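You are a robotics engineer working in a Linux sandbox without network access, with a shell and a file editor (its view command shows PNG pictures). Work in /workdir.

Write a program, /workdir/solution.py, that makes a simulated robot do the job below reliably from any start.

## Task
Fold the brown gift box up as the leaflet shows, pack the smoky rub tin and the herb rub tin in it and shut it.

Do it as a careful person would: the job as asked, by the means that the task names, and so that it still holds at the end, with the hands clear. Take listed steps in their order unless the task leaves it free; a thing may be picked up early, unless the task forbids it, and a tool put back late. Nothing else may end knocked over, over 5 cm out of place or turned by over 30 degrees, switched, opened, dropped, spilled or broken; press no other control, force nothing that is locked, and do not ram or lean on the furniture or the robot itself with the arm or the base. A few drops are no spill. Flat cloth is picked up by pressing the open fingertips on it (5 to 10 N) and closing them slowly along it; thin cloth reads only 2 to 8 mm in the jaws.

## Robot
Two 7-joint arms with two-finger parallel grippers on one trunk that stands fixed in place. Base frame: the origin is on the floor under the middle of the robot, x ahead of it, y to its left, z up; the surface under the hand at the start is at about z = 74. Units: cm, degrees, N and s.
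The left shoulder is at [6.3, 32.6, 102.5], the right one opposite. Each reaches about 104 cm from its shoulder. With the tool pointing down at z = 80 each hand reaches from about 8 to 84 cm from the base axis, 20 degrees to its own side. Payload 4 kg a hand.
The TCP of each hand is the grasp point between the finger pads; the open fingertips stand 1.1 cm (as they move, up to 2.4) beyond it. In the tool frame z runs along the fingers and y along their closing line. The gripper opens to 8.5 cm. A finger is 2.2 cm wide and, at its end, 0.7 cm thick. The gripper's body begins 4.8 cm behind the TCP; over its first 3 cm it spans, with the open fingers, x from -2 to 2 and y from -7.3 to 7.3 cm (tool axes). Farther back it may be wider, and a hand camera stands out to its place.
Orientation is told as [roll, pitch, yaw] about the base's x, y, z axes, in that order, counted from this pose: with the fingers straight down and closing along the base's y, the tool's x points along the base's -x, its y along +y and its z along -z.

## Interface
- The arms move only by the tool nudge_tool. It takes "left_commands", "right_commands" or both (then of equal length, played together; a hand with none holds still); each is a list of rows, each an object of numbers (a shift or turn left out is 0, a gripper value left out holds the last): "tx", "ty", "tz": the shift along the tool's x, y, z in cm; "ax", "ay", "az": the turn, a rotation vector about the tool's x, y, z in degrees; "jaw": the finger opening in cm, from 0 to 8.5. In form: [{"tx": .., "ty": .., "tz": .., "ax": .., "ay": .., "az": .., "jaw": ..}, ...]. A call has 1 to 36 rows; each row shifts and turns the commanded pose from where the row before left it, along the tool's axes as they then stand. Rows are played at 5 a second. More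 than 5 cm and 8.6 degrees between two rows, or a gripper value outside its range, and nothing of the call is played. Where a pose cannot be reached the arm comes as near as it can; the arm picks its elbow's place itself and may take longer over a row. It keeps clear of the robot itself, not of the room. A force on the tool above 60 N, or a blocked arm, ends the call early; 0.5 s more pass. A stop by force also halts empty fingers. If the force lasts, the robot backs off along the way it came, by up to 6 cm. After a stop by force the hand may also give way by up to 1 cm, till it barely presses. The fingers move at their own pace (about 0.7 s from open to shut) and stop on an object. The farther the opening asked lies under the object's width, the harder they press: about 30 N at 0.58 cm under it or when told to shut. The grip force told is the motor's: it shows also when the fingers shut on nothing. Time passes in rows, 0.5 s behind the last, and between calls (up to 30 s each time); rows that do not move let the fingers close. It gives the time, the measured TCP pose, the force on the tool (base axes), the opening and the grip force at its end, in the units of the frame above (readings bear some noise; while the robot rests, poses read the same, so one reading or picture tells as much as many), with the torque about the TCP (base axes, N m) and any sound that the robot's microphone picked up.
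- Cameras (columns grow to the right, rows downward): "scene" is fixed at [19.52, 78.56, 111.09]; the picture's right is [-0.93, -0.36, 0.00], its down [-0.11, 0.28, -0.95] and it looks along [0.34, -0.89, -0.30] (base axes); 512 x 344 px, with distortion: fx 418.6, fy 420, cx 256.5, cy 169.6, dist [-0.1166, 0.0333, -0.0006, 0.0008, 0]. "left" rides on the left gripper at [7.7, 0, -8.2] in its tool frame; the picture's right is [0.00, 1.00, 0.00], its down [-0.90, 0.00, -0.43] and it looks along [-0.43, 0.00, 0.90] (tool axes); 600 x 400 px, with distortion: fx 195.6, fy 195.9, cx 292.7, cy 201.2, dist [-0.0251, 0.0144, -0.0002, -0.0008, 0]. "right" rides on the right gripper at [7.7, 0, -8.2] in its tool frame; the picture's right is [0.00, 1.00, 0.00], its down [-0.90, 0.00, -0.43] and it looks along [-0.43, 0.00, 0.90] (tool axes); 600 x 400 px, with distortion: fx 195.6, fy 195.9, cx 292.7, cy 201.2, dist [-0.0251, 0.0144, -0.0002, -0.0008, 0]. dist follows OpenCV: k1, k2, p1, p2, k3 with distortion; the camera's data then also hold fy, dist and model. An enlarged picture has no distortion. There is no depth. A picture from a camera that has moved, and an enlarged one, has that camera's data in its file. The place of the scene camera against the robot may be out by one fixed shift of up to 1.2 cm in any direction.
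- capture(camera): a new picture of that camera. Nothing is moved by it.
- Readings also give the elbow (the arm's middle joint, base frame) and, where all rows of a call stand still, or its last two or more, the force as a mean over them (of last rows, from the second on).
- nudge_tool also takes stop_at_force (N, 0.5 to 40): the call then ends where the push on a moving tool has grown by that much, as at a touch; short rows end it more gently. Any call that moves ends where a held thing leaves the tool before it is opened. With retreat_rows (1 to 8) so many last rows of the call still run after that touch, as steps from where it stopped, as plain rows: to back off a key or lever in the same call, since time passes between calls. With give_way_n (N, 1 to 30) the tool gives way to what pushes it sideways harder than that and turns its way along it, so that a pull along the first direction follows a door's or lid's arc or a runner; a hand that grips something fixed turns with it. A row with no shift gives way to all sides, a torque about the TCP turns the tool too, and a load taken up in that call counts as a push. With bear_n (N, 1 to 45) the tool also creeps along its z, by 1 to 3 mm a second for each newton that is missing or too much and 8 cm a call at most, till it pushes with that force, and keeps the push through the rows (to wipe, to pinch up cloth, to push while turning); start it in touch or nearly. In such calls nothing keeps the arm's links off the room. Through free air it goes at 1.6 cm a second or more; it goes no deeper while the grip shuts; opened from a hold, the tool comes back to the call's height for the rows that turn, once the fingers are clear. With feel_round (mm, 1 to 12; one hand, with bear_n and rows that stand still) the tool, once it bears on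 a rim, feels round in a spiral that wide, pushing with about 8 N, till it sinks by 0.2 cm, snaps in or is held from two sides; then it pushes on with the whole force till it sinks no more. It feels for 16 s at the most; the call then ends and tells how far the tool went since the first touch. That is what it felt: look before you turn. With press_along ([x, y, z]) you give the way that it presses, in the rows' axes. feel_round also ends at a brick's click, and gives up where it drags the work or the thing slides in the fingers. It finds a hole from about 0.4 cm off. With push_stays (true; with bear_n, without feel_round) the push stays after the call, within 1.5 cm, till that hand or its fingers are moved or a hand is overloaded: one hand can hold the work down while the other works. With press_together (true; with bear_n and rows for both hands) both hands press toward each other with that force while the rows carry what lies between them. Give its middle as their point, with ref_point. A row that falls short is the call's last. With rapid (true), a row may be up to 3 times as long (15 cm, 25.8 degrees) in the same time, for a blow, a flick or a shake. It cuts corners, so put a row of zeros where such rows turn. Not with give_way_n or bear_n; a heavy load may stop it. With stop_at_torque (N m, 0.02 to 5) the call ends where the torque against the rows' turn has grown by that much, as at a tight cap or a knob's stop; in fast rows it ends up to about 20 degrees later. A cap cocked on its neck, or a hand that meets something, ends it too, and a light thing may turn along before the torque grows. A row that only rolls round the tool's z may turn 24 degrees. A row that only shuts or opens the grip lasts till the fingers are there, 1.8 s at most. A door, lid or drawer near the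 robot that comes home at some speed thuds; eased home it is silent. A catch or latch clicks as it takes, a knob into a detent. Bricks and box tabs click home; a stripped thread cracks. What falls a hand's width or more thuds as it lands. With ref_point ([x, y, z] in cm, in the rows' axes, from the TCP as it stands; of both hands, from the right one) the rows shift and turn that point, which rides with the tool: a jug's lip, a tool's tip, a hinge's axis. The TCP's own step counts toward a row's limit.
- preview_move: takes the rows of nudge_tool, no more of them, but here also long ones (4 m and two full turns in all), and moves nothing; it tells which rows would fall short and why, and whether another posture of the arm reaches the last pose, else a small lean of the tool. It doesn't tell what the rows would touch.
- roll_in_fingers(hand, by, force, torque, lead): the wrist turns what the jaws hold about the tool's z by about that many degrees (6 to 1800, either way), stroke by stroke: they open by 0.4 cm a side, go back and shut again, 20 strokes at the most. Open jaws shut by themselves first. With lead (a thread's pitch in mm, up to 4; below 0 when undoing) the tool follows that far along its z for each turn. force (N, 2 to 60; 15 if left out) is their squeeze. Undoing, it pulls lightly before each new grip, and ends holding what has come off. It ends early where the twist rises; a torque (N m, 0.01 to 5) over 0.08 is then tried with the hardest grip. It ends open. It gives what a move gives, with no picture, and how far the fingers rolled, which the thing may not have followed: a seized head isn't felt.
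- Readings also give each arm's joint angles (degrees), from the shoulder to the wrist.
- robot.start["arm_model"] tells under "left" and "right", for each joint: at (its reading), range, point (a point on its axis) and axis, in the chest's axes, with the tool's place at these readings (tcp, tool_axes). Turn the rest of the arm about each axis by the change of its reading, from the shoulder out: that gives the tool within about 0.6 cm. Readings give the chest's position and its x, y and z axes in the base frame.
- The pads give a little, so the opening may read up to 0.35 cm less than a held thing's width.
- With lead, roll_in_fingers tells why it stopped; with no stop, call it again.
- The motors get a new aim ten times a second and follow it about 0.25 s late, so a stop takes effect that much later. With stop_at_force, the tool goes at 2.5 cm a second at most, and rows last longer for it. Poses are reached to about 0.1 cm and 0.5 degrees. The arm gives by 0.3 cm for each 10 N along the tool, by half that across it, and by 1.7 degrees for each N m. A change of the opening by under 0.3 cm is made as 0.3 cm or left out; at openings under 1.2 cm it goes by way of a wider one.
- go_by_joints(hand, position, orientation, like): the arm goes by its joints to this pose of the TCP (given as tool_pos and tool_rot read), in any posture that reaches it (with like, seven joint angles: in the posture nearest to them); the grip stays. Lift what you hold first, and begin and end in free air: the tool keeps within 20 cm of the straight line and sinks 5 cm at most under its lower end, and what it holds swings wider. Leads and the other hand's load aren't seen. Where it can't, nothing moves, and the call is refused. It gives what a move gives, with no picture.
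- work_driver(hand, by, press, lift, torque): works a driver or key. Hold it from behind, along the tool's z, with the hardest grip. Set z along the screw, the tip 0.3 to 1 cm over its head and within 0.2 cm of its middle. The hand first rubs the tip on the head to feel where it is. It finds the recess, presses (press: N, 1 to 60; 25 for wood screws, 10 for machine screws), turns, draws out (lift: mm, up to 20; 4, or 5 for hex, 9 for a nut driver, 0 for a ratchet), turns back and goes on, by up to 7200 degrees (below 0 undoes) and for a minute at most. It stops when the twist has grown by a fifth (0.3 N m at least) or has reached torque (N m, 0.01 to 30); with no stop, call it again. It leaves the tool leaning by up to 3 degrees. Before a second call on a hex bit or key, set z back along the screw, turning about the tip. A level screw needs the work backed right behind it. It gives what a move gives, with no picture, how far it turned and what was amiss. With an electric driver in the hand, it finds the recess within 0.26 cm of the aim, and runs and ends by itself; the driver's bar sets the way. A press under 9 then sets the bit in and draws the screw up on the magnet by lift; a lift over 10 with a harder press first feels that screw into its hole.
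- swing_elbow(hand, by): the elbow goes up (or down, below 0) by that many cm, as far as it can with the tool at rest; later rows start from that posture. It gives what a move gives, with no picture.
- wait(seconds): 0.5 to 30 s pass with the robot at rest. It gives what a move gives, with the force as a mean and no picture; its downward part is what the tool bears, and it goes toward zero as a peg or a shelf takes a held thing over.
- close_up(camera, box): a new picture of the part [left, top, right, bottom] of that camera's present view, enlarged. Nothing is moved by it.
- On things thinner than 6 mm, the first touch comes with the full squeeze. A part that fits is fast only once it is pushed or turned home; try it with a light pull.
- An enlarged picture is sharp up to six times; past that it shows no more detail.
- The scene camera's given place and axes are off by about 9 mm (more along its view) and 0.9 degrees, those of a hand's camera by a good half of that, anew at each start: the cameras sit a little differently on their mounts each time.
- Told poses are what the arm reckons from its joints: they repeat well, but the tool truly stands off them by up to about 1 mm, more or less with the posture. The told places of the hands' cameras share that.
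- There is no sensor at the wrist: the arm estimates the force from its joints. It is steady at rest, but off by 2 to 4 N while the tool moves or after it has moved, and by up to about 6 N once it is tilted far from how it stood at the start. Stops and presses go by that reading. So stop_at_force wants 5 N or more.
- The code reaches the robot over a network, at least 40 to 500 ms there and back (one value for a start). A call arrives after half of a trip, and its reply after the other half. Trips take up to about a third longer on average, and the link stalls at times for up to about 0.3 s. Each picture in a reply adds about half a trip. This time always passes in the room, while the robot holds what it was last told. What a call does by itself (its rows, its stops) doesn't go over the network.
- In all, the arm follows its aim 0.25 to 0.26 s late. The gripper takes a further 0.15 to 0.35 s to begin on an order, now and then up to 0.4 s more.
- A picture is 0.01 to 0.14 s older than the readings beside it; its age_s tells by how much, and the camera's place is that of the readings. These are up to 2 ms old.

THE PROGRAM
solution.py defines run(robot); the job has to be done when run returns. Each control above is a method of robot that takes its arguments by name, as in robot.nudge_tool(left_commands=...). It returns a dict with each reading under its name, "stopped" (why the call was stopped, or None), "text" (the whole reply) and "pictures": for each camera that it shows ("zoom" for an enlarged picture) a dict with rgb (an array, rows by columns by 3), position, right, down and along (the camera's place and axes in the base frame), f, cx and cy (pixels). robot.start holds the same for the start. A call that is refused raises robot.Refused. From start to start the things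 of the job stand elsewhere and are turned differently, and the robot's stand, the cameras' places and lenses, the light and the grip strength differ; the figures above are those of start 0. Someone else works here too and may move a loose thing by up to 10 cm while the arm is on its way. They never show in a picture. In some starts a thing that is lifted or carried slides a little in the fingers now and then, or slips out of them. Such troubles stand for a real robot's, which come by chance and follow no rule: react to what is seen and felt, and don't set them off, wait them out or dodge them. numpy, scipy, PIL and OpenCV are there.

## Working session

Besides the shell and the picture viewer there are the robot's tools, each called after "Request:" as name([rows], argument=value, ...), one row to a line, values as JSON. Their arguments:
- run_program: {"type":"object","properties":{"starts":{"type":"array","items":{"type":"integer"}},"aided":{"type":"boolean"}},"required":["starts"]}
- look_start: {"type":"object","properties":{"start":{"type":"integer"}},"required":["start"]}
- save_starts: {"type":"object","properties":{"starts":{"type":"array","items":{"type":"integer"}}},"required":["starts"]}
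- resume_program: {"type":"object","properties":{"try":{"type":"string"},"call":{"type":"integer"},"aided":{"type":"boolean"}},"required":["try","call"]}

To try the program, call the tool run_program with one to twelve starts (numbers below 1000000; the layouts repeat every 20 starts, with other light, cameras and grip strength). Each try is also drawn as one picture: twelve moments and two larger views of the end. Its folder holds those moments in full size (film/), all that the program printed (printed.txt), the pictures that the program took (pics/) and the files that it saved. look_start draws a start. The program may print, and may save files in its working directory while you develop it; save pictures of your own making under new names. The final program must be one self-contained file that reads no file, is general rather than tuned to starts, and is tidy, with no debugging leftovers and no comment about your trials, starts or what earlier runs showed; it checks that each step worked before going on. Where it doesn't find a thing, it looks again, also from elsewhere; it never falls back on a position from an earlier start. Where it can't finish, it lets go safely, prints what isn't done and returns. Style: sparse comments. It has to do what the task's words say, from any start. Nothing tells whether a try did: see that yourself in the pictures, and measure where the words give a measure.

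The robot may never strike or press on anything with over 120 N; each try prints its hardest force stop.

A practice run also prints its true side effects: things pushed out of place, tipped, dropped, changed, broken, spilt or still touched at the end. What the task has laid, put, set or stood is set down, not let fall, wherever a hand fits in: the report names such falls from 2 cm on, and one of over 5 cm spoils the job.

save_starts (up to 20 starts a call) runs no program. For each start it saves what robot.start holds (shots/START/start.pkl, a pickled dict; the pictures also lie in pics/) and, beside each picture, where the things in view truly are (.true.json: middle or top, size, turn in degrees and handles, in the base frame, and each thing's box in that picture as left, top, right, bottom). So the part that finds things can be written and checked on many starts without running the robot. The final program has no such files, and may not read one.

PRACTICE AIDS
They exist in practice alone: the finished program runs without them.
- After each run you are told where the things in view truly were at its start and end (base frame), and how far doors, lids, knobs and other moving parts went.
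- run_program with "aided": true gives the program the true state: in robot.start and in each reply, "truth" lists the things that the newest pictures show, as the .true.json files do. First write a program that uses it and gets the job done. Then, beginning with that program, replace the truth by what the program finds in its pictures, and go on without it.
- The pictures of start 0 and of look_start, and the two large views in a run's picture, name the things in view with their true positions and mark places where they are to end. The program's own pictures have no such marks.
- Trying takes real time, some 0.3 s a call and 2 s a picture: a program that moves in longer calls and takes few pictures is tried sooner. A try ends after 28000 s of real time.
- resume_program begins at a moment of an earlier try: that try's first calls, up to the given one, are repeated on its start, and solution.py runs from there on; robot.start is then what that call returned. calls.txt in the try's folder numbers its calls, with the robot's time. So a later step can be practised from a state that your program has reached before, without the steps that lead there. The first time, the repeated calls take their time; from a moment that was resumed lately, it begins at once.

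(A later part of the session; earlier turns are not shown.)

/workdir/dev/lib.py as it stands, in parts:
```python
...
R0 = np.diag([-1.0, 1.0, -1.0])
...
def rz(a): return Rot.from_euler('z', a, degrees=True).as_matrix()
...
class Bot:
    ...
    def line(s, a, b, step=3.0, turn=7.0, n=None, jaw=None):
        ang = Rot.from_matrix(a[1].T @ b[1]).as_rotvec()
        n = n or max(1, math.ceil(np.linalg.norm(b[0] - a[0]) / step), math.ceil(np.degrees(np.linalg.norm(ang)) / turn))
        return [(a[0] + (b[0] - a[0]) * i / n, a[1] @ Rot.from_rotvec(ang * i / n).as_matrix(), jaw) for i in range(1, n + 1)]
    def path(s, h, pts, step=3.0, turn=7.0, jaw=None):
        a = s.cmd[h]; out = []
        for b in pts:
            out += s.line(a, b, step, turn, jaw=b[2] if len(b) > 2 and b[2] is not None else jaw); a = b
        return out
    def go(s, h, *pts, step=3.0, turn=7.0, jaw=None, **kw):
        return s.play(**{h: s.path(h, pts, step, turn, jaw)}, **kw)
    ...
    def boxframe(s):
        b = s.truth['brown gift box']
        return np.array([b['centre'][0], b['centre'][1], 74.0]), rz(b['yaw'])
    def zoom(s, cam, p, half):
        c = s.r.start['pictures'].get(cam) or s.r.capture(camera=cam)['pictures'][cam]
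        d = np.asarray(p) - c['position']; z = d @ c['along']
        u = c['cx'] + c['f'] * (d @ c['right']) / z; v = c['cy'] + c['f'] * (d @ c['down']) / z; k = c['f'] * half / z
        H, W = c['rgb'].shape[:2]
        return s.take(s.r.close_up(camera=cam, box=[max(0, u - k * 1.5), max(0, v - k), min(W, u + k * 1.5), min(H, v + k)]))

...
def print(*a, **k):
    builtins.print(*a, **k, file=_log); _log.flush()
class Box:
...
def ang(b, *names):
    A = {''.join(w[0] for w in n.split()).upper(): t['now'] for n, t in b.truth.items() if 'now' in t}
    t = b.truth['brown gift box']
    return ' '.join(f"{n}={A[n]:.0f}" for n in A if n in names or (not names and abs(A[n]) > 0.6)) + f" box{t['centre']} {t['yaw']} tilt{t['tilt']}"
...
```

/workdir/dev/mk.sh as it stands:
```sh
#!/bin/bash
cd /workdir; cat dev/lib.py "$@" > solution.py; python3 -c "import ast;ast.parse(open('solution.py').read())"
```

View /workdir/tmp/a.png

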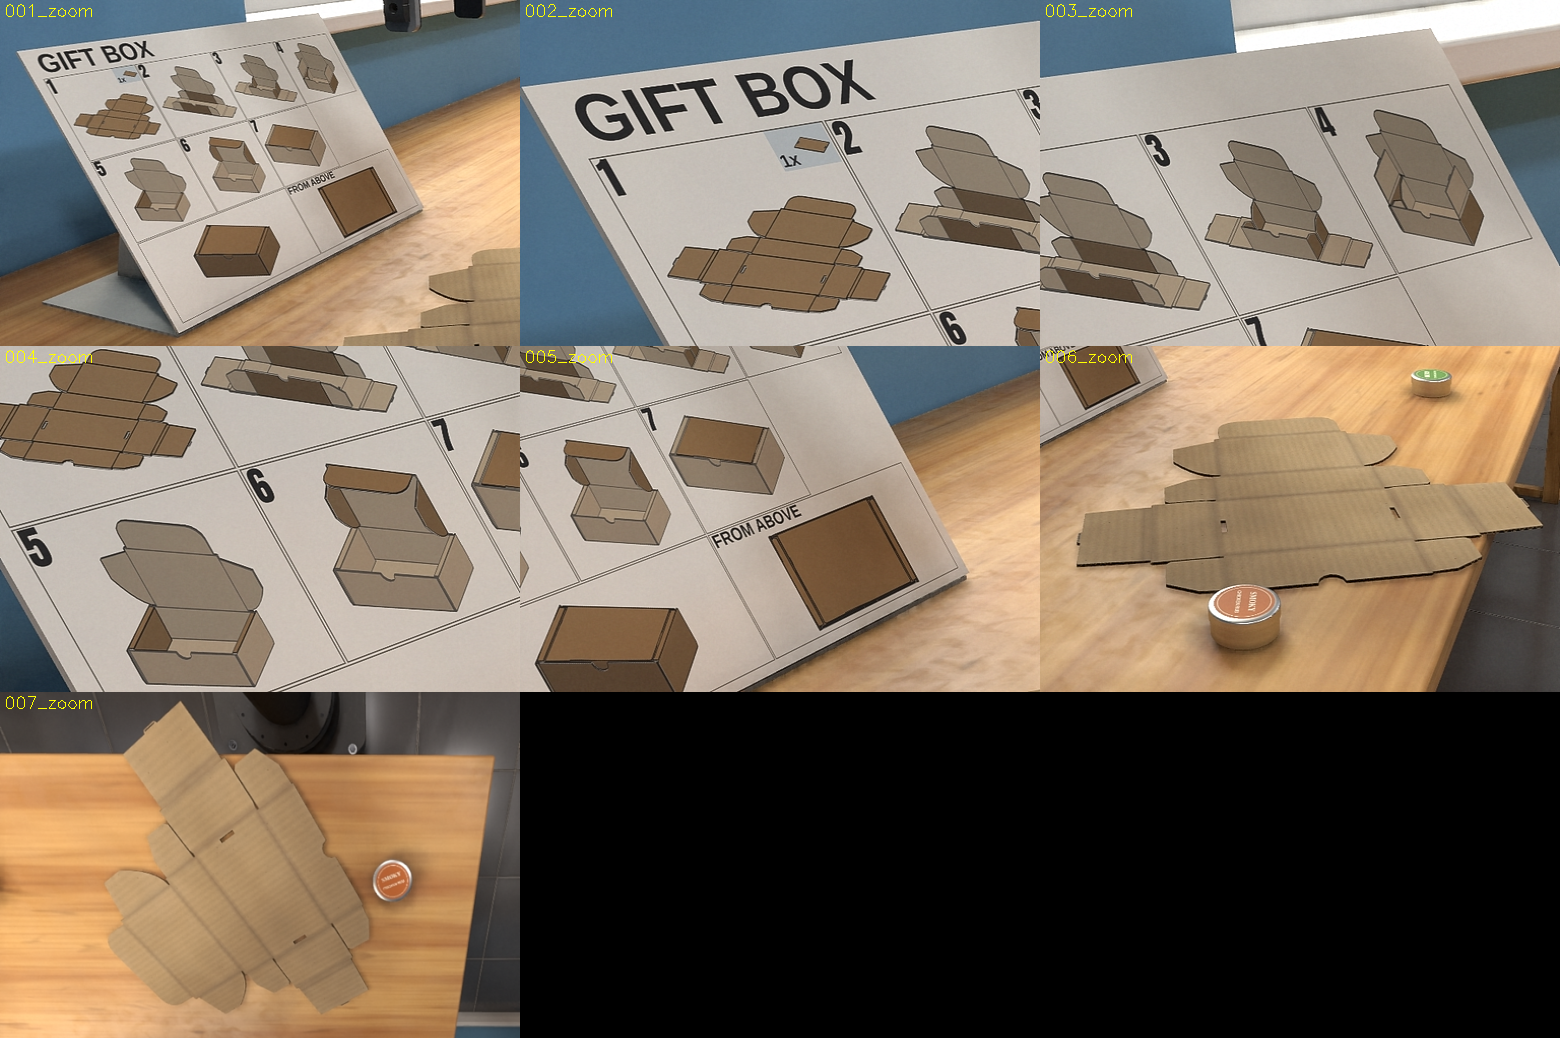

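```bash
cd /workdir; cat > tmp/top.py <<'E'
import sys,json,numpy as np,cv2
from PIL import Image
def top(path,S=3,z=74.0,xr=(10,100),yr=(-65,65)):
    J=json.load(open(path[:-4]+'.json')); im=np.array(Image.open(path).convert('RGB'))
    xs=np.arange(xr[1],xr[0],-1/S); ys=np.arange(yr[1],yr[0],-1/S); Y,X=np.meshgrid(ys,xs)
    P=np.stack([X,Y,X*0+z],-1)-J['position']
    d=P@J['along']; u=P@J['right']/d; v=P@J['down']/d
    r=u*u+v*v
    if 'dist' in J:
        k1,k2,p1,p2,k3=J['dist']; g=1+k1*r+k2*r*r
        u,v=u*g+2*p1*u*v+p2*(r+2*u*u),v*g+p1*(r+2*v*v)+2*p2*u*v
    U,V=(J['cx']+J['f']*u),(J['cy']+J.get('fy',J['f'])*v)
    ok=(d>0)&(U>0)&(U<im.shape[1]-1)&(V>0)&(V<im.shape[0]-1)&(r<4)
    return cv2.remap(im,U.astype('f4'),V.astype('f4'),cv2.INTER_LINEAR)*ok[...,None].astype('u1')
out=[]
for s in range(20):
    a=[top(f'shots/{s}/pics/000_{c}.png') for c in ('left','right')]
    o=np.where((a[1].sum(2)>a[0].sum(2))[...,None]&(a[0].sum(2)<170)[...,None],a[1],a[0]).copy()
    for x in range(20,100,10):
        cv2.line(o,(0,(100-x)*3),(390,(100-x)*3),(0,255,255) if x==40 else (90,90,255),1) if x%20==0 else None
        cv2.putText(o,str(x),(0,(100-x)*3),0,.35,(255,255,0),1)
    cv2.line(o,(195,0),(195,270),(90,90,255),1)
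    cv2.putText(o,str(s),(360,16),0,.6,(255,255,0),2); out.append(o)
Image.fromarray(np.vstack([np.hstack(out[i:i+4]) for i in range(0,20,4)])).save('tmp/a.png')
E
python3 tmp/top.py; python3 - <<'E'
import json,pickle,numpy as np
for s in range(20):
    T={}
    for c in ('scene','left','right'):
        d=json.load(open(f'shots/{s}/pics/000_{c}.true.json'))
        for t in (d if isinstance(d,list) else d.get('things',d)): T[t['name']]=t
    st=pickle.load(open(f'shots/{s}/start.pkl','rb'))
    b=T['brown gift box']; print(s,b['centre'][:2],b['yaw'],[T[k]['centre'][:2] if k in T else None for k in('smoky rub tin','herb rub tin')],np.round(st['left_joint angles']).astype(int),np.round(st['right_joint angles']).astype(int), [k for k in T if 'gift' not in k and 'tin' not in k])
E
for r in 011 013 014; do echo == $r; cut -c1-200 runs/${r}_start17/log.txt | tail -32; done
```

```text
0 [44.9, 11.0] -150.0 [[43.3, 28.3], [43.3, -27.6]] [140 -45  83  86  46  98 127] [ 16  22 -23  76   9  84 141] []
1 [50.9, 0.1] -139.0 [[49.8, 33.4], [55.4, -31.5]] [ -4  28 -34  82  16  75 149] [-14  33 -49  87  26  72 141] []
2 [44.8, -7.0] -148.0 [[38.1, 10.9], [54.9, -48.1]] [ 11  21 -27  80   9  81 142] [-38  39 -64  86  35  78 151] []
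3 [51.8, -11.8] -30.0 [[45.5, 13.6], [37.7, -21.0]] [  8  23 -32  82  12  78 139] [-40  33 -80  85  32  89 141] []
4 [45.7, -3.9] -39.0 [[49.5, 32.0], [33.5, -27.2]] [  5  18 -30  84   9  80 144] [-12  33 -47  85  24  73 142] []
5 [35.3, 3.8] -72.0 [[34.3, 26.9], [34.3, -27.8]] [ -9  23 -33  84  13  77 155] [-19  33 -57  85  28  78 140] []
6 [42.4, 0.7] -156.0 [[29.0, 25.5], [28.9, -21.4]] [-10  33 -48  84  25  73 141] [-20  35 -54  82  28  77 145] []
7 [39.3, -10.9] -114.0 [[55.3, 18.8], [40.3, -34.8]] [ 40  17  -4  84   1  80 136] [  18   29   55   75  -24   88 -145] []
8 [38.4, 4.8] -27.0 [[33.9, 31.5], [27.4, -25.0]] [  22   23   39   86  -15   76 -162] [ 19  22 -18  75   7  84 143] []
9 [43.1, -1.8] 179.0 [[55.9, 13.4], [40.1, -45.0]] [ -1  18 -36  84  11  81 144] [  35   28   64   80  -25   87 -153] []
10 [43.7, -10.2] -110.0 [[55.2, 18.1], [38.4, -33.7]] [  7  19 -29  81   9  82 144] [  34   38   73   86  -37   82 -140] []
11 [41.8, -0.5] -92.0 [[57.6, 23.5], [62.5, -29.0]] [ -4  32 -42  77  21  79 143] [-24  34 -65  84  31  82 139] []
12 [49.8, 5.1] -15.0 [[44.5, 33.3], [43.2, -19.2]] [  24   27   42   91  -19   69 -159] [ 10  24 -31  83  12  77 138] []
13 [37.8, 0.3] -161.0 [[37.7, 16.8], [29.2, -41.2]] [ -6  28 -38  78  17  80 148] [-32  40 -62  82  35  79 149] []
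14 [34.9, 15.3] -124.0 [[27.2, 30.3], [38.5, -12.1]] [  19   34   60   82  -29   80 -139] [ 42  22  -4  90   2  68 134] []
15 [56.6, 11.6] -126.0 [[29.2, 16.6], [72.3, -23.8]] [-14  20 -34  87  12  76 159] [  4  33 -34  73  18  79 142] []
16 [50.5, -6.4] 146.0 [[39.7, 26.0], [36.9, -31.3]] [ -2  33 -38  80  21  74 142] [-31  33 -72  81  31  88 140] []
17 [43.9, 5.0] -88.0 [[46.5, 32.0], [39.4, -22.8]] [-34  23 -60  85  20  83 154] [-10  33 -46  85  24  72 142] []
18 [51.1, -3.8] -89.0 [[37.4, 8.0], [50.5, -41.3]] [ -4  33 -42  79  22  76 142] [  40   36   80   91  -36   83 -137] []
19 [40.8, -17.5] -56.0 [[29.0, 22.1], [28.7, -41.3]] [ 26  20 -25  83   8  79 129] [  10   19   48   82  -14   85 -143] []
== 011
sq t 7.6 r [36.18, 1.84, 76.11] [2.6, 0.0, -87.8] F [0.1, 1.1, -0.3] [-8.2, -4.4, 18.9]  box[43.9, 5.1, 74.1] -88.0 tilt0 
5.72 11.2
5 t 9.0 r [36.67, 1.94, 76.42] [-4.3, 0.2, -87.9] F [0.5, 1.4, 0.1] [-4.2, -1.0, 13.6] FW=7 box[44.2, 5.1, 74.1] -89.0 tilt0 
5.64 8.4
STOPPED stopped in row 4 (right hand): the held thing left the tool; the comma
20 t 11.0 r [37.65, 1.88, 76.78] [-19.1, 0.3, -87.9] F [1.2, 1.3, 0.8] [-0.9, 0.9, -0.2]  box[44.0, 5.0, 74.2] -89.0 tilt0 
5.48 0.0
off t 14.3 r [35.69, 1.65, 83.84] [-0.2, 0.1, -88.0] F [1.9, 1.0, 0.5] [-0.6, -1.3, -1.1]  box[43.8, 4.9, 74.2] -89.0 tilt0 
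down t 18.3 r [35.93, 1.84, 75.89] [2.6, 0.1, -88.9] F [1.9, 1.1, 0.6] [-5.9, -5.2, 23.7]  box[43.8, 4.9, 74.1] -89.0 tilt0 
sq t 20.5 r [36.27, 2.01, 76.19] [2.5, 0.2, -88.8] F [1.7, 1.0, 0.7] [-10.5, -3.5, 25.6] RFE=1 FW=1 box[44.3, 5.0, 74.2] -89.0 tilt0 
5.24 17.1
5 t 21.9 r [36.89, 2.1, 76.53] [-3.9, 0.4, -88.9] F [2.0, 1.4, 0.4] [-6.0, -1.6, 21.2] ROW=1 RFE=1 LOW=1 FW=8 box[44.8, 5.1, 74.2] -89.0 tilt0 
5.08 12.8
20 t 24.0 r [37.64, 2.09, 77.14] [-19.0, 0.5, -88.8] F [1.7, 0.7, -0.5] [-4.5, -0.2, 18.8] ROW=1 RFE=1 LOW=1 FW=22 box[44.8, 5.1, 74.1] -89.0 tilt0 
5.16 13.6
45 t 25.5 r [39.08, 2.09, 77.79] [-44.2, 0.4, -88.8] F [1.8, 1.6, -0.7] [-3.1, 0.7, 16.4] ROW=1 RFE=1 LOW=1 FW=47 box[44.8, 5.1, 74.1] -89.0 tilt0 
5.08 9.6
off t 29.2 r [35.56, 1.74, 83.8] [-0.2, 0.1, -89.2] F [0.7, 1.0, 0.4] [-0.2, 0.2, -2.8] RFE=1 FW=20 box[44.4, 4.9, 74.2] -89.0 tilt0 
press t 38.6 l [44.06, 4.85, 75.68] [0.1, 34.7, 0.8] F[-7.1, 7.8, 35.0] w8.56 r [29.38, 2.05, 86.3] [0.2, -0.1, 0.7] F[-1.4, -0.8, -1.6] w0.0 
low t 41.2 r [30.56, 1.93, 76.54] [0.2, -40.2, 0.6] F [-7.1, 7.4, 35.0] [-1.9, -0.6, -0.9] RFE=1 FW=20 box[44.4, 4.8, 74.1] -89.0 tilt0 
60 t 44.3 r [34.66, 2.0, 78.34] [0.1, -39.7, 0.8] F [-6.8, 7.4, 34.9] [-5.2, 0.4, -4.8] RFE=1 FW=56 box[44.4, 4.8, 74.1] -89.0 tilt0 
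back t 47.0 r [33.01, 1.98, 76.57] [0.1, -40.1, 0.8] F [-6.5, 7.2, 34.8] [-2.3, 0.3, -0.8] RFE=1 FW=28 box[44.4, 4.8, 74.1] -89.0 tilt0 
90 t 49.6 r [36.64, 2.06, 79.11] [0.2, -39.9, 0.8] F [-6.3, 7.0, 34.5] [-5.2, 0.2, -1.6] RFE=1 FW=87 box[44.4, 4.8, 74.1] -89.0 tilt0 
back t 52.3 r [33.38, 1.96, 76.9] [0.1, -40.1, 0.8] F [-6.4, 6.9, 34.6] [-1.2, -0.2, -1.5] RFE=1 FW=44 box[44.4, 4.8, 74.1] -89.0 tilt0 
105 t 55.0 r [37.69, 2.07, 79.02] [0.2, -39.9, 0.8] F [-5.8, 6.7, 34.4] [-5.5, -2.1, -1.2] RFE=1 FW=103 box[44.4, 4.8, 74.1] -89.0 tilt0 
back t 57.6 r [34.06, 1.98, 77.75] [0.1, -40.1, 0.8] F [-5.8, 6.5, 34.6] [-0.3, -1.1, -0.2] RFE=1 FW=52 box[44.5, 4.8, 74.1] -89.0 tilt0 
120 t 63.5 r [38.75, 2.06, 78.66] [0.1, -40.0, 0.8] F [-8.0, 5.3, 26.8] [-5.2, 1.0, -0.5] RFE=1 FW=119 box[44.5, 4.8, 74.1] -89.0 tilt0 
back t 66.2 r [34.82, 2.0, 78.37] [0.1, -40.1, 0.8] F [-7.7, 4.3, 27.2] [-0.4, -1.1, -0.6] RFE=1 FW=61 box[44.5, 4.8, 74.1] -89.0 tilt0 
135 t 68.9 r [39.57, 2.12, 78.08] [0.1, -40.0, 0.8] F [-7.3, 4.2, 27.0] [-5.5, -1.1, -0.5] FW=134 box[44.5, 4.8, 74.1] -89.0 tilt0 
back t 71.5 r [35.82, 1.99, 78.86] [0.1, -40.1, 0.8] F [-7.4, 4.0, 27.0] [-1.4, 0.1, -0.5] FW=73 box[44.5, 4.7, 74.1] -89.0 tilt0 
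wait t 82.2 r [35.84, 2.0, 78.87] [0.1, -40.1, 0.8] F [-6.9, 3.4, 27.0] [-1.1, 0.2, -0.6] FW=73 box[44.6, 4.7, 74.1] -89.0 tilt0 
185.70375728607178
== 013
rolled t 12.0 r [61.29, -1.39, 77.57] [36.0, 1.2, -177.8] F [-2.1, 0.3, -0.4] [3.3, -1.9, 10.8] RLW=39 box[44.1, 5.8, 74.2] -88.0 tilt0 
off t 16.2 r [60.94, -6.3, 84.4] [-9.0, 0.4, -178.1] F [-2.3, 0.4, -0.8] [0.1, -0.8, -0.5] RLW=14 box[43.8, 5.3, 74.2] -88.0 tilt0 
150 t 28.0 r [60.76, -0.72, 78.39] [0.3, 8.9, -87.9] F [-0.8, -0.4, 1.3] [-0.2, -0.2, -0.4] RLW=12 box[43.1, 6.0, 74.2] -85.0 tilt0 
1.2 t 29.1 r [60.66, -0.19, 78.12] [0.3, 8.9, -87.9] F [-0.8, -0.5, 1.2] [-0.5, -0.4, 0.0] RLW=12 box[43.1, 6.0, 74.2] -85.0 tilt0 
0.6 t 30.3 r [60.72, -0.07, 77.47] [0.3, 8.9, -87.9] F [-1.0, -0.5, 1.0] [-1.4, 0.4, -1.7] RLW=12 box[43.1, 6.0, 74.2] -85.0 tilt0 
0.1 t 32.1 r [60.73, 0.07, 77.04] [0.3, 8.9, -88.0] F [-0.9, -0.5, 1.5] [-1.0, -0.2, 0.5] RLW=11 box[43.1, 6.0, 74.2] -85.0 tilt0 
-0.5 t 33.2 r [60.78, 0.11, 76.81] [0.4, 8.8, -88.0] F [-1.1, -0.6, 1.2] [-1.5, -1.3, 5.6]  box[43.1, 6.0, 74.2] -85.0 tilt0 
back t 36.7 r [60.96, -6.81, 76.6] [0.4, 48.7, -87.9] F [-0.5, -0.6, 0.9] [1.2, 1.8, 0.8] RLW=9 box[43.1, 6.0, 74.2] -86.0 tilt0 
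STOPPED stopped in row 18 (right hand): the held thing left the tool; the comm
rolled t 49.8 r [37.07, 2.12, 76.99] [-15.4, 9.0, -85.9] F [-0.6, 1.0, 0.2] [-0.5, -0.4, 1.6] RLW=9 box[43.7, 6.2, 74.2] -85.0 tilt0 
== 014
FW=73 box[44.5, 4.7, 74.1] -89.0 tilt0 t 71.5 l [47.14, 4.83, 75.69] [0.1, 34.7, 0.8] F[-7.4, 4.0, 27.0] w8.56 r [35.82, 1.98, 78.87] [0.1, -40.1, 0.8] F[-1.4, 0.1, -0.5] w0.0 
free t 73.5 r [33.87, 1.98, 77.69] [0.1, -40.1, 0.8] F [-7.1, 4.0, 27.0] [-2.0, -0.4, -2.1] FW=70 box[44.5, 4.7, 74.1] -89.0 tilt0 
135 t 75.9 r [40.11, 2.1, 78.99] [-0.2, -21.9, 1.2] F [-7.3, 3.9, 26.9] [-4.2, -1.3, 0.3] FW=132 box[44.6, 4.7, 74.1] -89.0 tilt0 
145 t 77.2 r [40.54, 2.1, 78.83] [0.1, -18.0, 1.1] F [-6.7, 3.6, 26.5] [-5.9, -2.4, 5.6] FW=138 RFE=-6 LFE=-6 box[44.6, 4.7, 74.1] -89.0 tilt0 
155 t 78.4 r [40.96, 2.11, 78.62] [-0.2, -14.2, 1.3] F [-6.5, 3.7, 26.6] [-10.5, -2.7, 10.7] FW=144 RFE=-19 LFE=-19 box[44.6, 4.7, 74.1] -89.0 tilt0 
165 t 79.7 r [41.28, 2.16, 78.31] [-0.2, -12.3, 0.9] F [-6.2, 3.5, 26.3] [-10.2, -4.7, 16.9] FW=150 RFE=-39 LFE=-39 box[44.6, 4.7, 74.1] -89.0 tilt0 
```

View /workdir/tmp/a.png

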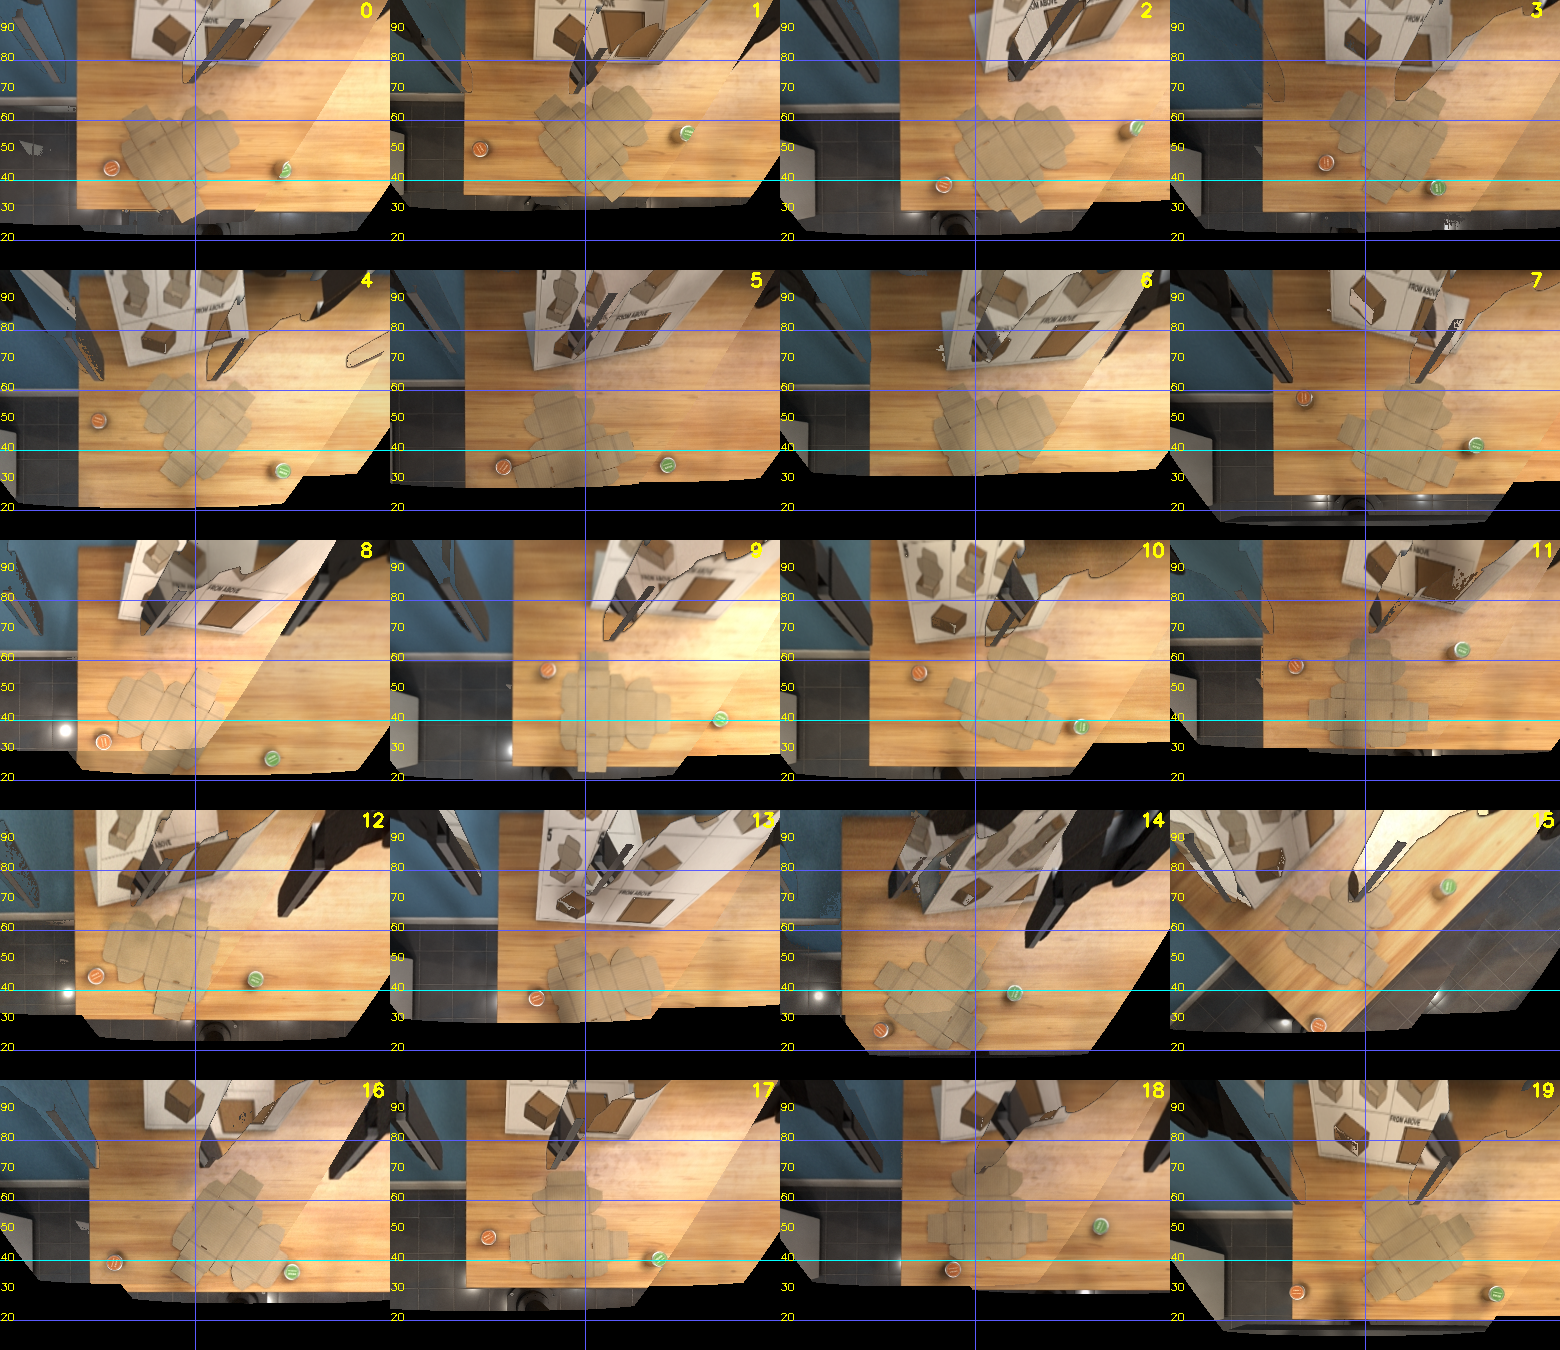

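```bash
cd /workdir; cat > dev/e5.py <<'E'
def run(robot):
    b = Bot(robot); t0=time.time(); print('start', t0)
    X=Box(*b.boxframe()); h='right'
    p,R=b.cmd['left']; b.go('left',(np.array([35,35,104.]),R))
    def P(c,yaw,dz): return (np.array([c[0],c[1],74.3+1.1+dz]),rz(yaw)@R0,8.5)
    c=X.c+X.B@[0,1,0]
    def J(tag): print(tag,b.last['t'],b.last[h+'_tool_pos'],b.last[h+'_tool_rot'],b.last[h+'_joint angles'],b.last[h+'_ft_force'],b.last[h+'_moment'],ang(b))
    b.go(h,P(c,0,2),step=4.5); J('above')
    b.go(h,P(c,0,-.7),step=.7); J('press')
    b.go(h,P(c,-45,-.7),turn=5); J('turned')
    b.go(h,P(c+[-4,-5,0],-45,-.7),step=1); J('moved')
    b.go(h,P(c+[-4,-5,0],-45,12),step=2); J('up')
    for y in (-90,-135,-180,-225,-270):
        b.go(h,P(c+[-4,-5,0],y,12),turn=8.4); J(y)
    print('end',time.time(),time.time()-t0)
E
dev/mk.sh dev/e5.py
```

```text
(no output)
```

Request:
run_program(starts=[1,4,11,12], aided=true)

```text
start 1: the program ran to its end; ended at 25 s after 11 calls; force stops 0; side effects: none; picture: runs/016_start1/film.png
truly, at the start (base frame, cm): brown gift box middle [50.9, 0.1, 74.1], turned -139.0 degrees; smoky rub tin middle [49.8, 33.4, 75.2], turned -150.0 degrees; brown gift box inside top [51.1, -0.2, 74.3], turned -139.0 degrees; herb rub tin middle [55.4, -31.5, 75.2], turned -103.0 degrees; brown gift box right lid wing middle [54.4, -17.8, 74.1], turned to 0.0 degrees (shut 90.0, open 0.0); brown gift box right back ear middle [48.3, -12.5, 74.1], turned to 0.0 degrees (shut 90.0, open 0.0); brown gift box lid middle [61.2, -11.7, 74.1], turned to -0.0 degrees (shut 90.0, open 0.0); brown gift box right wall top middle [40.2, -9.3, 74.1], turned to -0.0 degrees (shut 90.0, open 0.0); brown gift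 box right outer wall middle [42.6, -7.2, 74.1], turned to -0.0 degrees (shut 90.0, open 0.0); brown gift box back wall middle [56.1, -5.9, 74.1], turned to -0.0 degrees (shut 90.0, open 0.0); brown gift box left front ear middle [53.4, 12.7, 74.1], turned to -0.0 degrees (shut 90.0, open 0.0); brown gift box right inner wall middle [38.0, -11.3, 74.1], turned to -0.0 degrees (shut 90.0, open 0.0); brown gift box tuck flap middle [66.1, -17.2, 74.1], turned to -0.0 degrees (shut 90.0, open 0.0); brown gift box front wall middle [45.7, 6.0, 74.1], turned to 0.0 degrees (shut 90.0, open 0.0); brown gift box left outer wall middle [59.2, 7.4, 74.1], turned to -0.0 degrees (shut 90.0, open 0.0); brown gift box left wall top middle [61.5, 9.5, 74.1], turned to -0.0 degrees (shut 90.0, open 0.0)
truly, at the end (base frame, cm): brown gift box middle [49.3, -1.8, 74.1], turned -139.0 degrees; smoky rub tin middle [49.8, 33.4, 75.2], turned -150.0 degrees; brown gift box inside top [49.5, -2.1, 74.3], turned -139.0 degrees; herb rub tin middle [55.4, -31.5, 75.2], turned -103.0 degrees; brown gift box back wall middle [54.5, -7.8, 74.2], turned to 0.0 degrees (shut 90.0, open 0.0); brown gift box right outer wall middle [40.9, -9.2, 74.2], turned to 0.0 degrees (shut 90.0, open 0.0); brown gift box right back ear middle [46.7, -14.4, 74.2], turned to 0.0 degrees (shut 90.0, open 0.0); brown gift box front wall middle [44.1, 4.1, 74.2], turned to 0.1 degrees (shut 90.0, open 0.0); brown gift box right wall top middle [38.6, -11.2, 74.2], turned to 0.0 degrees (shut 90.0, open 0.0); brown gift box right front ear middle [36.5, -2.8, 74.2], turned to 0.0 degrees (shut 90.0, open 0.0); brown gift box right inner wall middle [36.4, -13.2, 74.2], turned to 0.0 degrees (shut 90.0, open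 0.0); brown gift box lid middle [59.6, -13.6, 74.2], turned to -0.0 degrees (shut 90.0, open 0.0); brown gift box right lid wing middle [52.7, -19.7, 74.2], turned to 0.0 degrees (shut 90.0, open 0.0); brown gift box left outer wall middle [57.6, 5.5, 74.2], turned to 0.3 degrees (shut 90.0, open 0.0); brown gift box left back ear middle [62.1, -0.9, 74.2], turned to 0.0 degrees (shut 90.0, open 0.0); brown gift box left front ear middle [51.8, 10.7, 74.2], turned to 0.0 degrees (shut 90.0, open 0.0)
truly, parts that move: brown gift box right lid wing turns from 90 (shut) to 0 (open) degrees: 0 at the start, 0 to 0 on the way, 0 at the end; brown gift box right back ear turns from 90 (shut) to 0 (open) degrees: 0 at the start, 0 to 0 on the way, 0 at the end; brown gift box lid turns from 90 (shut) to 0 (open) degrees: -0 at the start, -0 to -0 on the way, -0 at the end; brown gift box right wall top turns from 90 (shut) to 0 (open) degrees: -0 at the start, -0 to -0 on the way, 0 at the end; brown gift box right outer wall turns from 90 (shut) to 0 (open) degrees: -0 at the start, -0 to -0 on the way, 0 at the end; brown gift box back wall turns from 90 (shut) to 0 (open) degrees: -0 at the start, -0 to -0 on the way, 0 at the end; brown gift box left front ear turns from 90 (shut) to 0 (open) degrees: -0 at the start, -0 to -0 on the way, 0 at the end; brown gift box right inner wall turns from 90 (shut) to 0 (open) degrees: -0 at the start, -0 to -0 on the way, 0 at the end

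start 4: the program ran to its end; ended at 22 s after 11 calls; force stops 0; side effects: none; picture: runs/016_start4/film.png
truly, at the start (base frame, cm): brown gift box middle [45.7, -3.9, 74.1], turned -39.0 degrees; smoky rub tin middle [49.5, 32.0, 75.2], turned -106.0 degrees; brown gift box inside top [46.0, -3.6, 74.3], turned -39.0 degrees; herb rub tin middle [33.5, -27.2, 75.2], turned 70.0 degrees; brown gift box right front ear middle [48.7, -16.4, 74.1], turned to -0.0 degrees (shut 90.0, open 0.0); brown gift box right wall top middle [56.7, -12.9, 74.1], turned to -0.0 degrees (shut 90.0, open 0.0); brown gift box right outer wall middle [54.3, -11.0, 74.1], turned to -0.0 degrees (shut 90.0, open 0.0); brown gift box right inner wall middle [59.0, -14.8, 74.1], turned to -0.0 degrees (shut 90.0, open 0.0); brown gift box front wall middle [40.7, -10.0, 74.1], turned to 0.0 degrees (shut 90.0, open 0.0); brown gift box right back ear middle [58.6, -4.4, 74.1], turned to 0.0 degrees (shut 90.0, open 0.0); brown gift box back wall middle [50.8, 2.2, 74.1], turned to -0.0 degrees (shut 90.0, open 0.0); brown gift box left lid wing middle [48.6, 14.1, 74.1], turned to 0.0 degrees (shut 90.0, open 0.0); brown gift box left back ear middle [42.8, 8.6, 74.1], turned to 0.0 degrees (shut 90.0, open 0.0); brown gift box left front ear middle [32.9, -3.4, 74.1], turned to -0.0 degrees (shut 90.0, open 0.0); brown gift box left wall top middle [34.8, 5.1, 74.1], turned to -0.0 degrees (shut 90.0, open 0.0); brown gift box left outer wall middle [37.2, 3.2, 74.1], turned to -0.0 degrees (shut 90.0, open 0.0)
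truly, at the end (base frame, cm): brown gift box middle [43.1, -6.9, 74.2], turned -41.0 degrees; smoky rub tin middle [49.5, 32.0, 75.2], turned -106.0 degrees; brown gift box inside top [43.4, -6.6, 74.3], turned -41.0 degrees; herb rub tin middle [33.5, -27.2, 75.2], turned 70.0 degrees; brown gift box front wall middle [37.9, -12.8, 74.2], turned to 0.0 degrees (shut 90.0, open 0.0); brown gift box back wall middle [48.4, -1.0, 74.2], turned to 0.0 degrees (shut 90.0, open 0.0); brown gift box right outer wall middle [51.5, -14.3, 74.2], turned to 0.3 degrees (shut 90.0, open 0.0); brown gift box left outer wall middle [34.8, 0.4, 74.2], turned to 0.1 degrees (shut 90.0, open 0.0); brown gift box right front ear middle [45.7, -19.5, 74.2], turned to 0.0 degrees (shut 90.0, open 0.0); brown gift box left front ear middle [30.3, -6.0, 74.2], turned to 0.0 degrees (shut 90.0, open 0.0); brown gift box right back ear middle [55.9, -7.9, 74.2], turned to 0.0 degrees (shut 90.0, open 0.0); brown gift box left back ear middle [40.6, 5.7, 74.2], turned to 0.0 degrees (shut 90.0, open 0.0); brown gift box right wall top middle [53.8, -16.3, 74.2], turned to -0.0 degrees (shut 90.0, open 0.0); brown gift box left wall top middle [32.5, 2.5, 74.2], turned to 0.0 degrees (shut 90.0, open 0.0); brown gift box right inner wall middle [56.0, -18.3, 74.2], turned to -0.0 degrees (shut 90.0, open 0.0); brown gift box lid middle [53.5, 4.8, 74.2], turned to -0.0 degrees (shut 90.0, open 0.0)
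truly, parts that move: brown gift box right front ear turns from 90 (shut) to 0 (open) degrees: -0 at the start, -0 to -0 on the way, 0 at the end; brown gift box right wall top turns from 90 (shut) to 0 (open) degrees: -0 at the start, -0 to -0 on the way, -0 at the end; brown gift box right outer wall turns from 90 (shut) to 0 (open) degrees: -0 at the start, -0 to 0.4 on the way, 0.3 at the end; brown gift box right inner wall turns from 90 (shut) to 0 (open) degrees: -0 at the start, -0 to -0 on the way, -0 at the end; brown gift box front wall turns from 90 (shut) to 0 (open) degrees: 0 at the start, 0 to 0 on the way, 0 at the end; brown gift box right back ear turns from 90 (shut) to 0 (open) degrees: 0 at the start, 0 to 0 on the way, 0 at the end; brown gift box back wall turns from 90 (shut) to 0 (open) degrees: -0 at the start, -0 to -0 on the way, 0 at the end; brown gift box left lid wing turns from 90 (shut) to 0 (open) degrees: 0 at the start, 0 to 0 on the way, 0 at the end

start 11: the program ran to its end; ended at 22 s after 11 calls; force stops 0; side effects: none; picture: runs/016_start11/film.png
truly, at the start (base frame, cm): brown gift box middle [41.8, -0.5, 74.1], turned -92.0 degrees; smoky rub tin middle [57.6, 23.5, 75.2], turned -143.0 degrees; brown gift box inside top [42.2, -0.5, 74.3], turned -92.0 degrees; herb rub tin middle [62.5, -29.0, 75.2], turned 69.0 degrees; brown gift box left back ear middle [49.9, 9.5, 74.1], turned to 0.0 degrees (shut 90.0, open 0.0); brown gift box left inner wall middle [42.4, 16.7, 74.1], turned to -0.0 degrees (shut 90.0, open 0.0); brown gift box left lid wing middle [57.8, 8.2, 74.1], turned to 0.0 degrees (shut 90.0, open 0.0); brown gift box left wall top middle [42.3, 13.7, 74.1],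 turned to -0.0 degrees (shut 90.0, open 0.0); brown gift box left outer wall middle [42.2, 10.6, 74.1], turned to -0.0 degrees (shut 90.0, open 0.0); brown gift box right inner wall middle [41.3, -17.6, 74.1], turned to -0.0 degrees (shut 90.0, open 0.0); brown gift box right wall top middle [41.4, -14.6, 74.1], turned to -0.0 degrees (shut 90.0, open 0.0); brown gift box right back ear middle [49.3, -10.9, 74.1], turned to 0.0 degrees (shut 90.0, open 0.0); brown gift box right outer wall middle [41.5, -11.6, 74.1], turned to -0.0 degrees (shut 90.0, open 0.0); brown gift box right lid wing middle [57.2, -10.2, 74.1], turned to 0.0 degrees (shut 90.0, open 0.0); brown gift box back wall middle [49.7, -0.7, 74.1], turned to -0.0 degrees (shut 90.0, open 0.0); brown gift box lid middle [57.5, -1.0, 74.1], turned to -0.0 degrees (shut 90.0, open 0.0)
truly, at the end (base frame, cm): brown gift box middle [39.8, -3.0, 74.2], turned -91.0 degrees; smoky rub tin middle [57.6, 23.5, 75.2], turned -143.0 degrees; brown gift box inside top [40.2, -3.0, 74.3], turned -91.0 degrees; herb rub tin middle [62.5, -29.0, 75.2], turned 69.0 degrees; brown gift box front wall middle [31.9, -2.9, 74.2], turned to 0.2 degrees (shut 90.0, open 0.0); brown gift box right outer wall middle [39.6, -14.1, 74.2], turned to 0.0 degrees (shut 90.0, open 0.0); brown gift box back wall middle [47.7, -3.2, 74.2], turned to -0.0 degrees (shut 90.0, open 0.0); brown gift box right front ear middle [31.8, -13.1, 74.2], turned to 0.2 degrees (shut 90.0, open 0.0); brown gift box right back ear middle [47.3, -13.4, 74.2], turned to 0.2 degrees (shut 90.0, open 0.0); brown gift box right wall top middle [39.5, -17.2, 74.2], turned to 0.0 degrees (shut 90.0, open 0.0); brown gift box left outer wall middle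 [40.0, 8.1, 74.2], turned to 0.3 degrees (shut 90.0, open 0.0); brown gift box left front ear middle [32.2, 7.3, 74.2], turned to 0.0 degrees (shut 90.0, open 0.0); brown gift box right inner wall middle [39.4, -20.2, 74.2], turned to 0.0 degrees (shut 90.0, open 0.0); brown gift box left back ear middle [47.7, 7.0, 74.2], turned to 0.4 degrees (shut 90.0, open 0.0); brown gift box left wall top middle [40.1, 11.2, 74.2], turned to 0.0 degrees (shut 90.0, open 0.0); brown gift box lid middle [55.4, -3.3, 74.2], turned to -0.0 degrees (shut 90.0, open 0.0)
truly, parts that move: brown gift box left back ear turns from 90 (shut) to 0 (open) degrees: 0 at the start, 0 to 0.4 on the way, 0.4 at the end; brown gift box left inner wall turns from 90 (shut) to 0 (open) degrees: -0 at the start, -0 to -0 on the way, -0 at the end; brown gift box left lid wing turns from 90 (shut) to 0 (open) degrees: 0 at the start, 0 to 0 on the way, 0 at the end; brown gift box left wall top turns from 90 (shut) to 0 (open) degrees: -0 at the start, -0 to -0 on the way, 0 at the end; brown gift box left outer wall turns from 90 (shut) to 0 (open) degrees: -0 at the start, -0 to 0.4 on the way, 0.3 at the end; brown gift box right inner wall turns from 90 (shut) to 0 (open) degrees: -0 at the start, -0 to -0 on the way, 0 at the end; brown gift box right wall top turns from 90 (shut) to 0 (open) degrees: -0 at the start, -0 to -0 on the way, 0 at the end; brown gift box right back ear turns from 90 (shut) to 0 (open) degrees: 0 at the start, 0 to 0.2 on the way, 0.2 at the end

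start 12: the program ran to its end; ended at 23 s after 11 calls; force stops 0; side effects: none; picture: runs/016_start12/film.png
truly, at the start (base frame, cm): brown gift box middle [49.8, 5.1, 74.1], turned -15.0 degrees; smoky rub tin middle [44.5, 33.3, 75.2], turned -65.0 degrees; brown gift box inside top [49.9, 5.4, 74.3], turned -15.0 degrees; herb rub tin middle [43.2, -19.2, 75.2], turned 67.0 degrees; brown gift box tuck flap middle [55.6, 27.3, 74.1], turned to -0.0 degrees (shut 90.0, open 0.0); brown gift box left lid wing middle [44.8, 22.6, 74.1], turned to 0.0 degrees (shut 90.0, open 0.0); brown gift box lid middle [53.7, 20.2, 74.1], turned to -0.0 degrees (shut 90.0, open 0.0); brown gift box front wall middle [47.8, -2.6, 74.1], turned to 0.0 degrees (shut 90.0, open 0.0); brown gift box right lid wing middle [62.6, 17.9, 74.1], turned to 0.0 degrees (shut 90.0, open 0.0); brown gift box left front ear middle [37.9, 0.1, 74.1], turned to -0.0 degrees (shut 90.0, open 0.0); brown gift box right front ear middle [57.7, -5.0, 74.1], turned to -0.0 degrees (shut 90.0, open 0.0); brown gift box left back ear middle [41.8, 15.1, 74.1], turned to 0.0 degrees (shut 90.0, open 0.0); brown gift box back wall middle [51.8, 12.7, 74.1], turned to -0.0 degrees (shut 90.0, open 0.0); brown gift box left outer wall middle [39.0, 7.9, 74.1], turned to -0.0 degrees (shut 90.0, open 0.0); brown gift box right outer wall middle [60.5, 2.3, 74.1], turned to -0.0 degrees (shut 90.0, open 0.0); brown gift box left wall top middle [36.0, 8.6, 74.1], turned to -0.0 degrees (shut 90.0, open 0.0)
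truly, at the end (base frame, cm): brown gift box middle [47.7, 2.3, 74.1], turned -15.0 degrees; smoky rub tin middle [44.5, 33.3, 75.2], turned -65.0 degrees; brown gift box inside top [47.8, 2.7, 74.3], turned -15.0 degrees; herb rub tin middle [43.2, -19.2, 75.2], turned 67.0 degrees; brown gift box front wall middle [45.7, -5.3, 74.2], turned to 0.1 degrees (shut 90.0, open 0.0); brown gift box back wall middle [49.8, 9.9, 74.2], turned to 0.0 degrees (shut 90.0, open 0.0); brown gift box left outer wall middle [37.0, 5.2, 74.2], turned to 0.1 degrees (shut 90.0, open 0.0); brown gift box left front ear middle [35.8, -2.5, 74.2], turned to 0.0 degrees (shut 90.0, open 0.0); brown gift box right outer wall middle [58.4, -0.6, 74.2], turned to 0.2 degrees (shut 90.0, open 0.0); brown gift box left wall top middle [34.1, 6.0, 74.2], turned to 0.0 degrees (shut 90.0, open 0.0); brown gift box left back ear middle [39.9, 12.5, 74.2], turned to 0.0 degrees (shut 90.0, open 0.0); brown gift box right front ear middle [55.6, -7.9, 74.2], turned to 0.0 degrees (shut 90.0, open 0.0); brown gift box right back ear middle [59.6, 7.1, 74.2], turned to 0.0 degrees (shut 90.0, open 0.0); brown gift box right wall top middle [61.4, -1.5, 74.2], turned to -0.0 degrees (shut 90.0, open 0.0); brown gift box left inner wall middle [31.2, 6.8, 74.2], turned to 0.0 degrees (shut 90.0, open 0.0); brown gift box lid middle [51.9, 17.4, 74.2], turned to -0.0 degrees (shut 90.0, open 0.0)
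truly, parts that move: brown gift box tuck flap turns from 90 (shut) to 0 (open) degrees: -0 at the start, -0 to -0 on the way, -0 at the end; brown gift box left lid wing turns from 90 (shut) to 0 (open) degrees: 0 at the start, 0 to 0 on the way, 0 at the end; brown gift box lid turns from 90 (shut) to 0 (open) degrees: -0 at the start, -0 to -0 on the way, -0 at the end; brown gift box front wall turns from 90 (shut) to 0 (open) degrees: 0 at the start, 0 to 0.1 on the way, 0.1 at the end; brown gift box right lid wing turns from 90 (shut) to 0 (open) degrees: 0 at the start, 0 to 0 on the way, 0 at the end; brown gift box left front ear turns from 90 (shut) to 0 (open) degrees: -0 at the start, -0 to -0 on the way, 0 at the end; brown gift box right front ear turns from 90 (shut) to 0 (open) degrees: -0 at the start, -0 to -0 on the way, 0 at the end; brown gift box left back ear turns from 90 (shut) to 0 (open) degrees: 0 at the start, 0 to 0 on the way, 0 at the end
```

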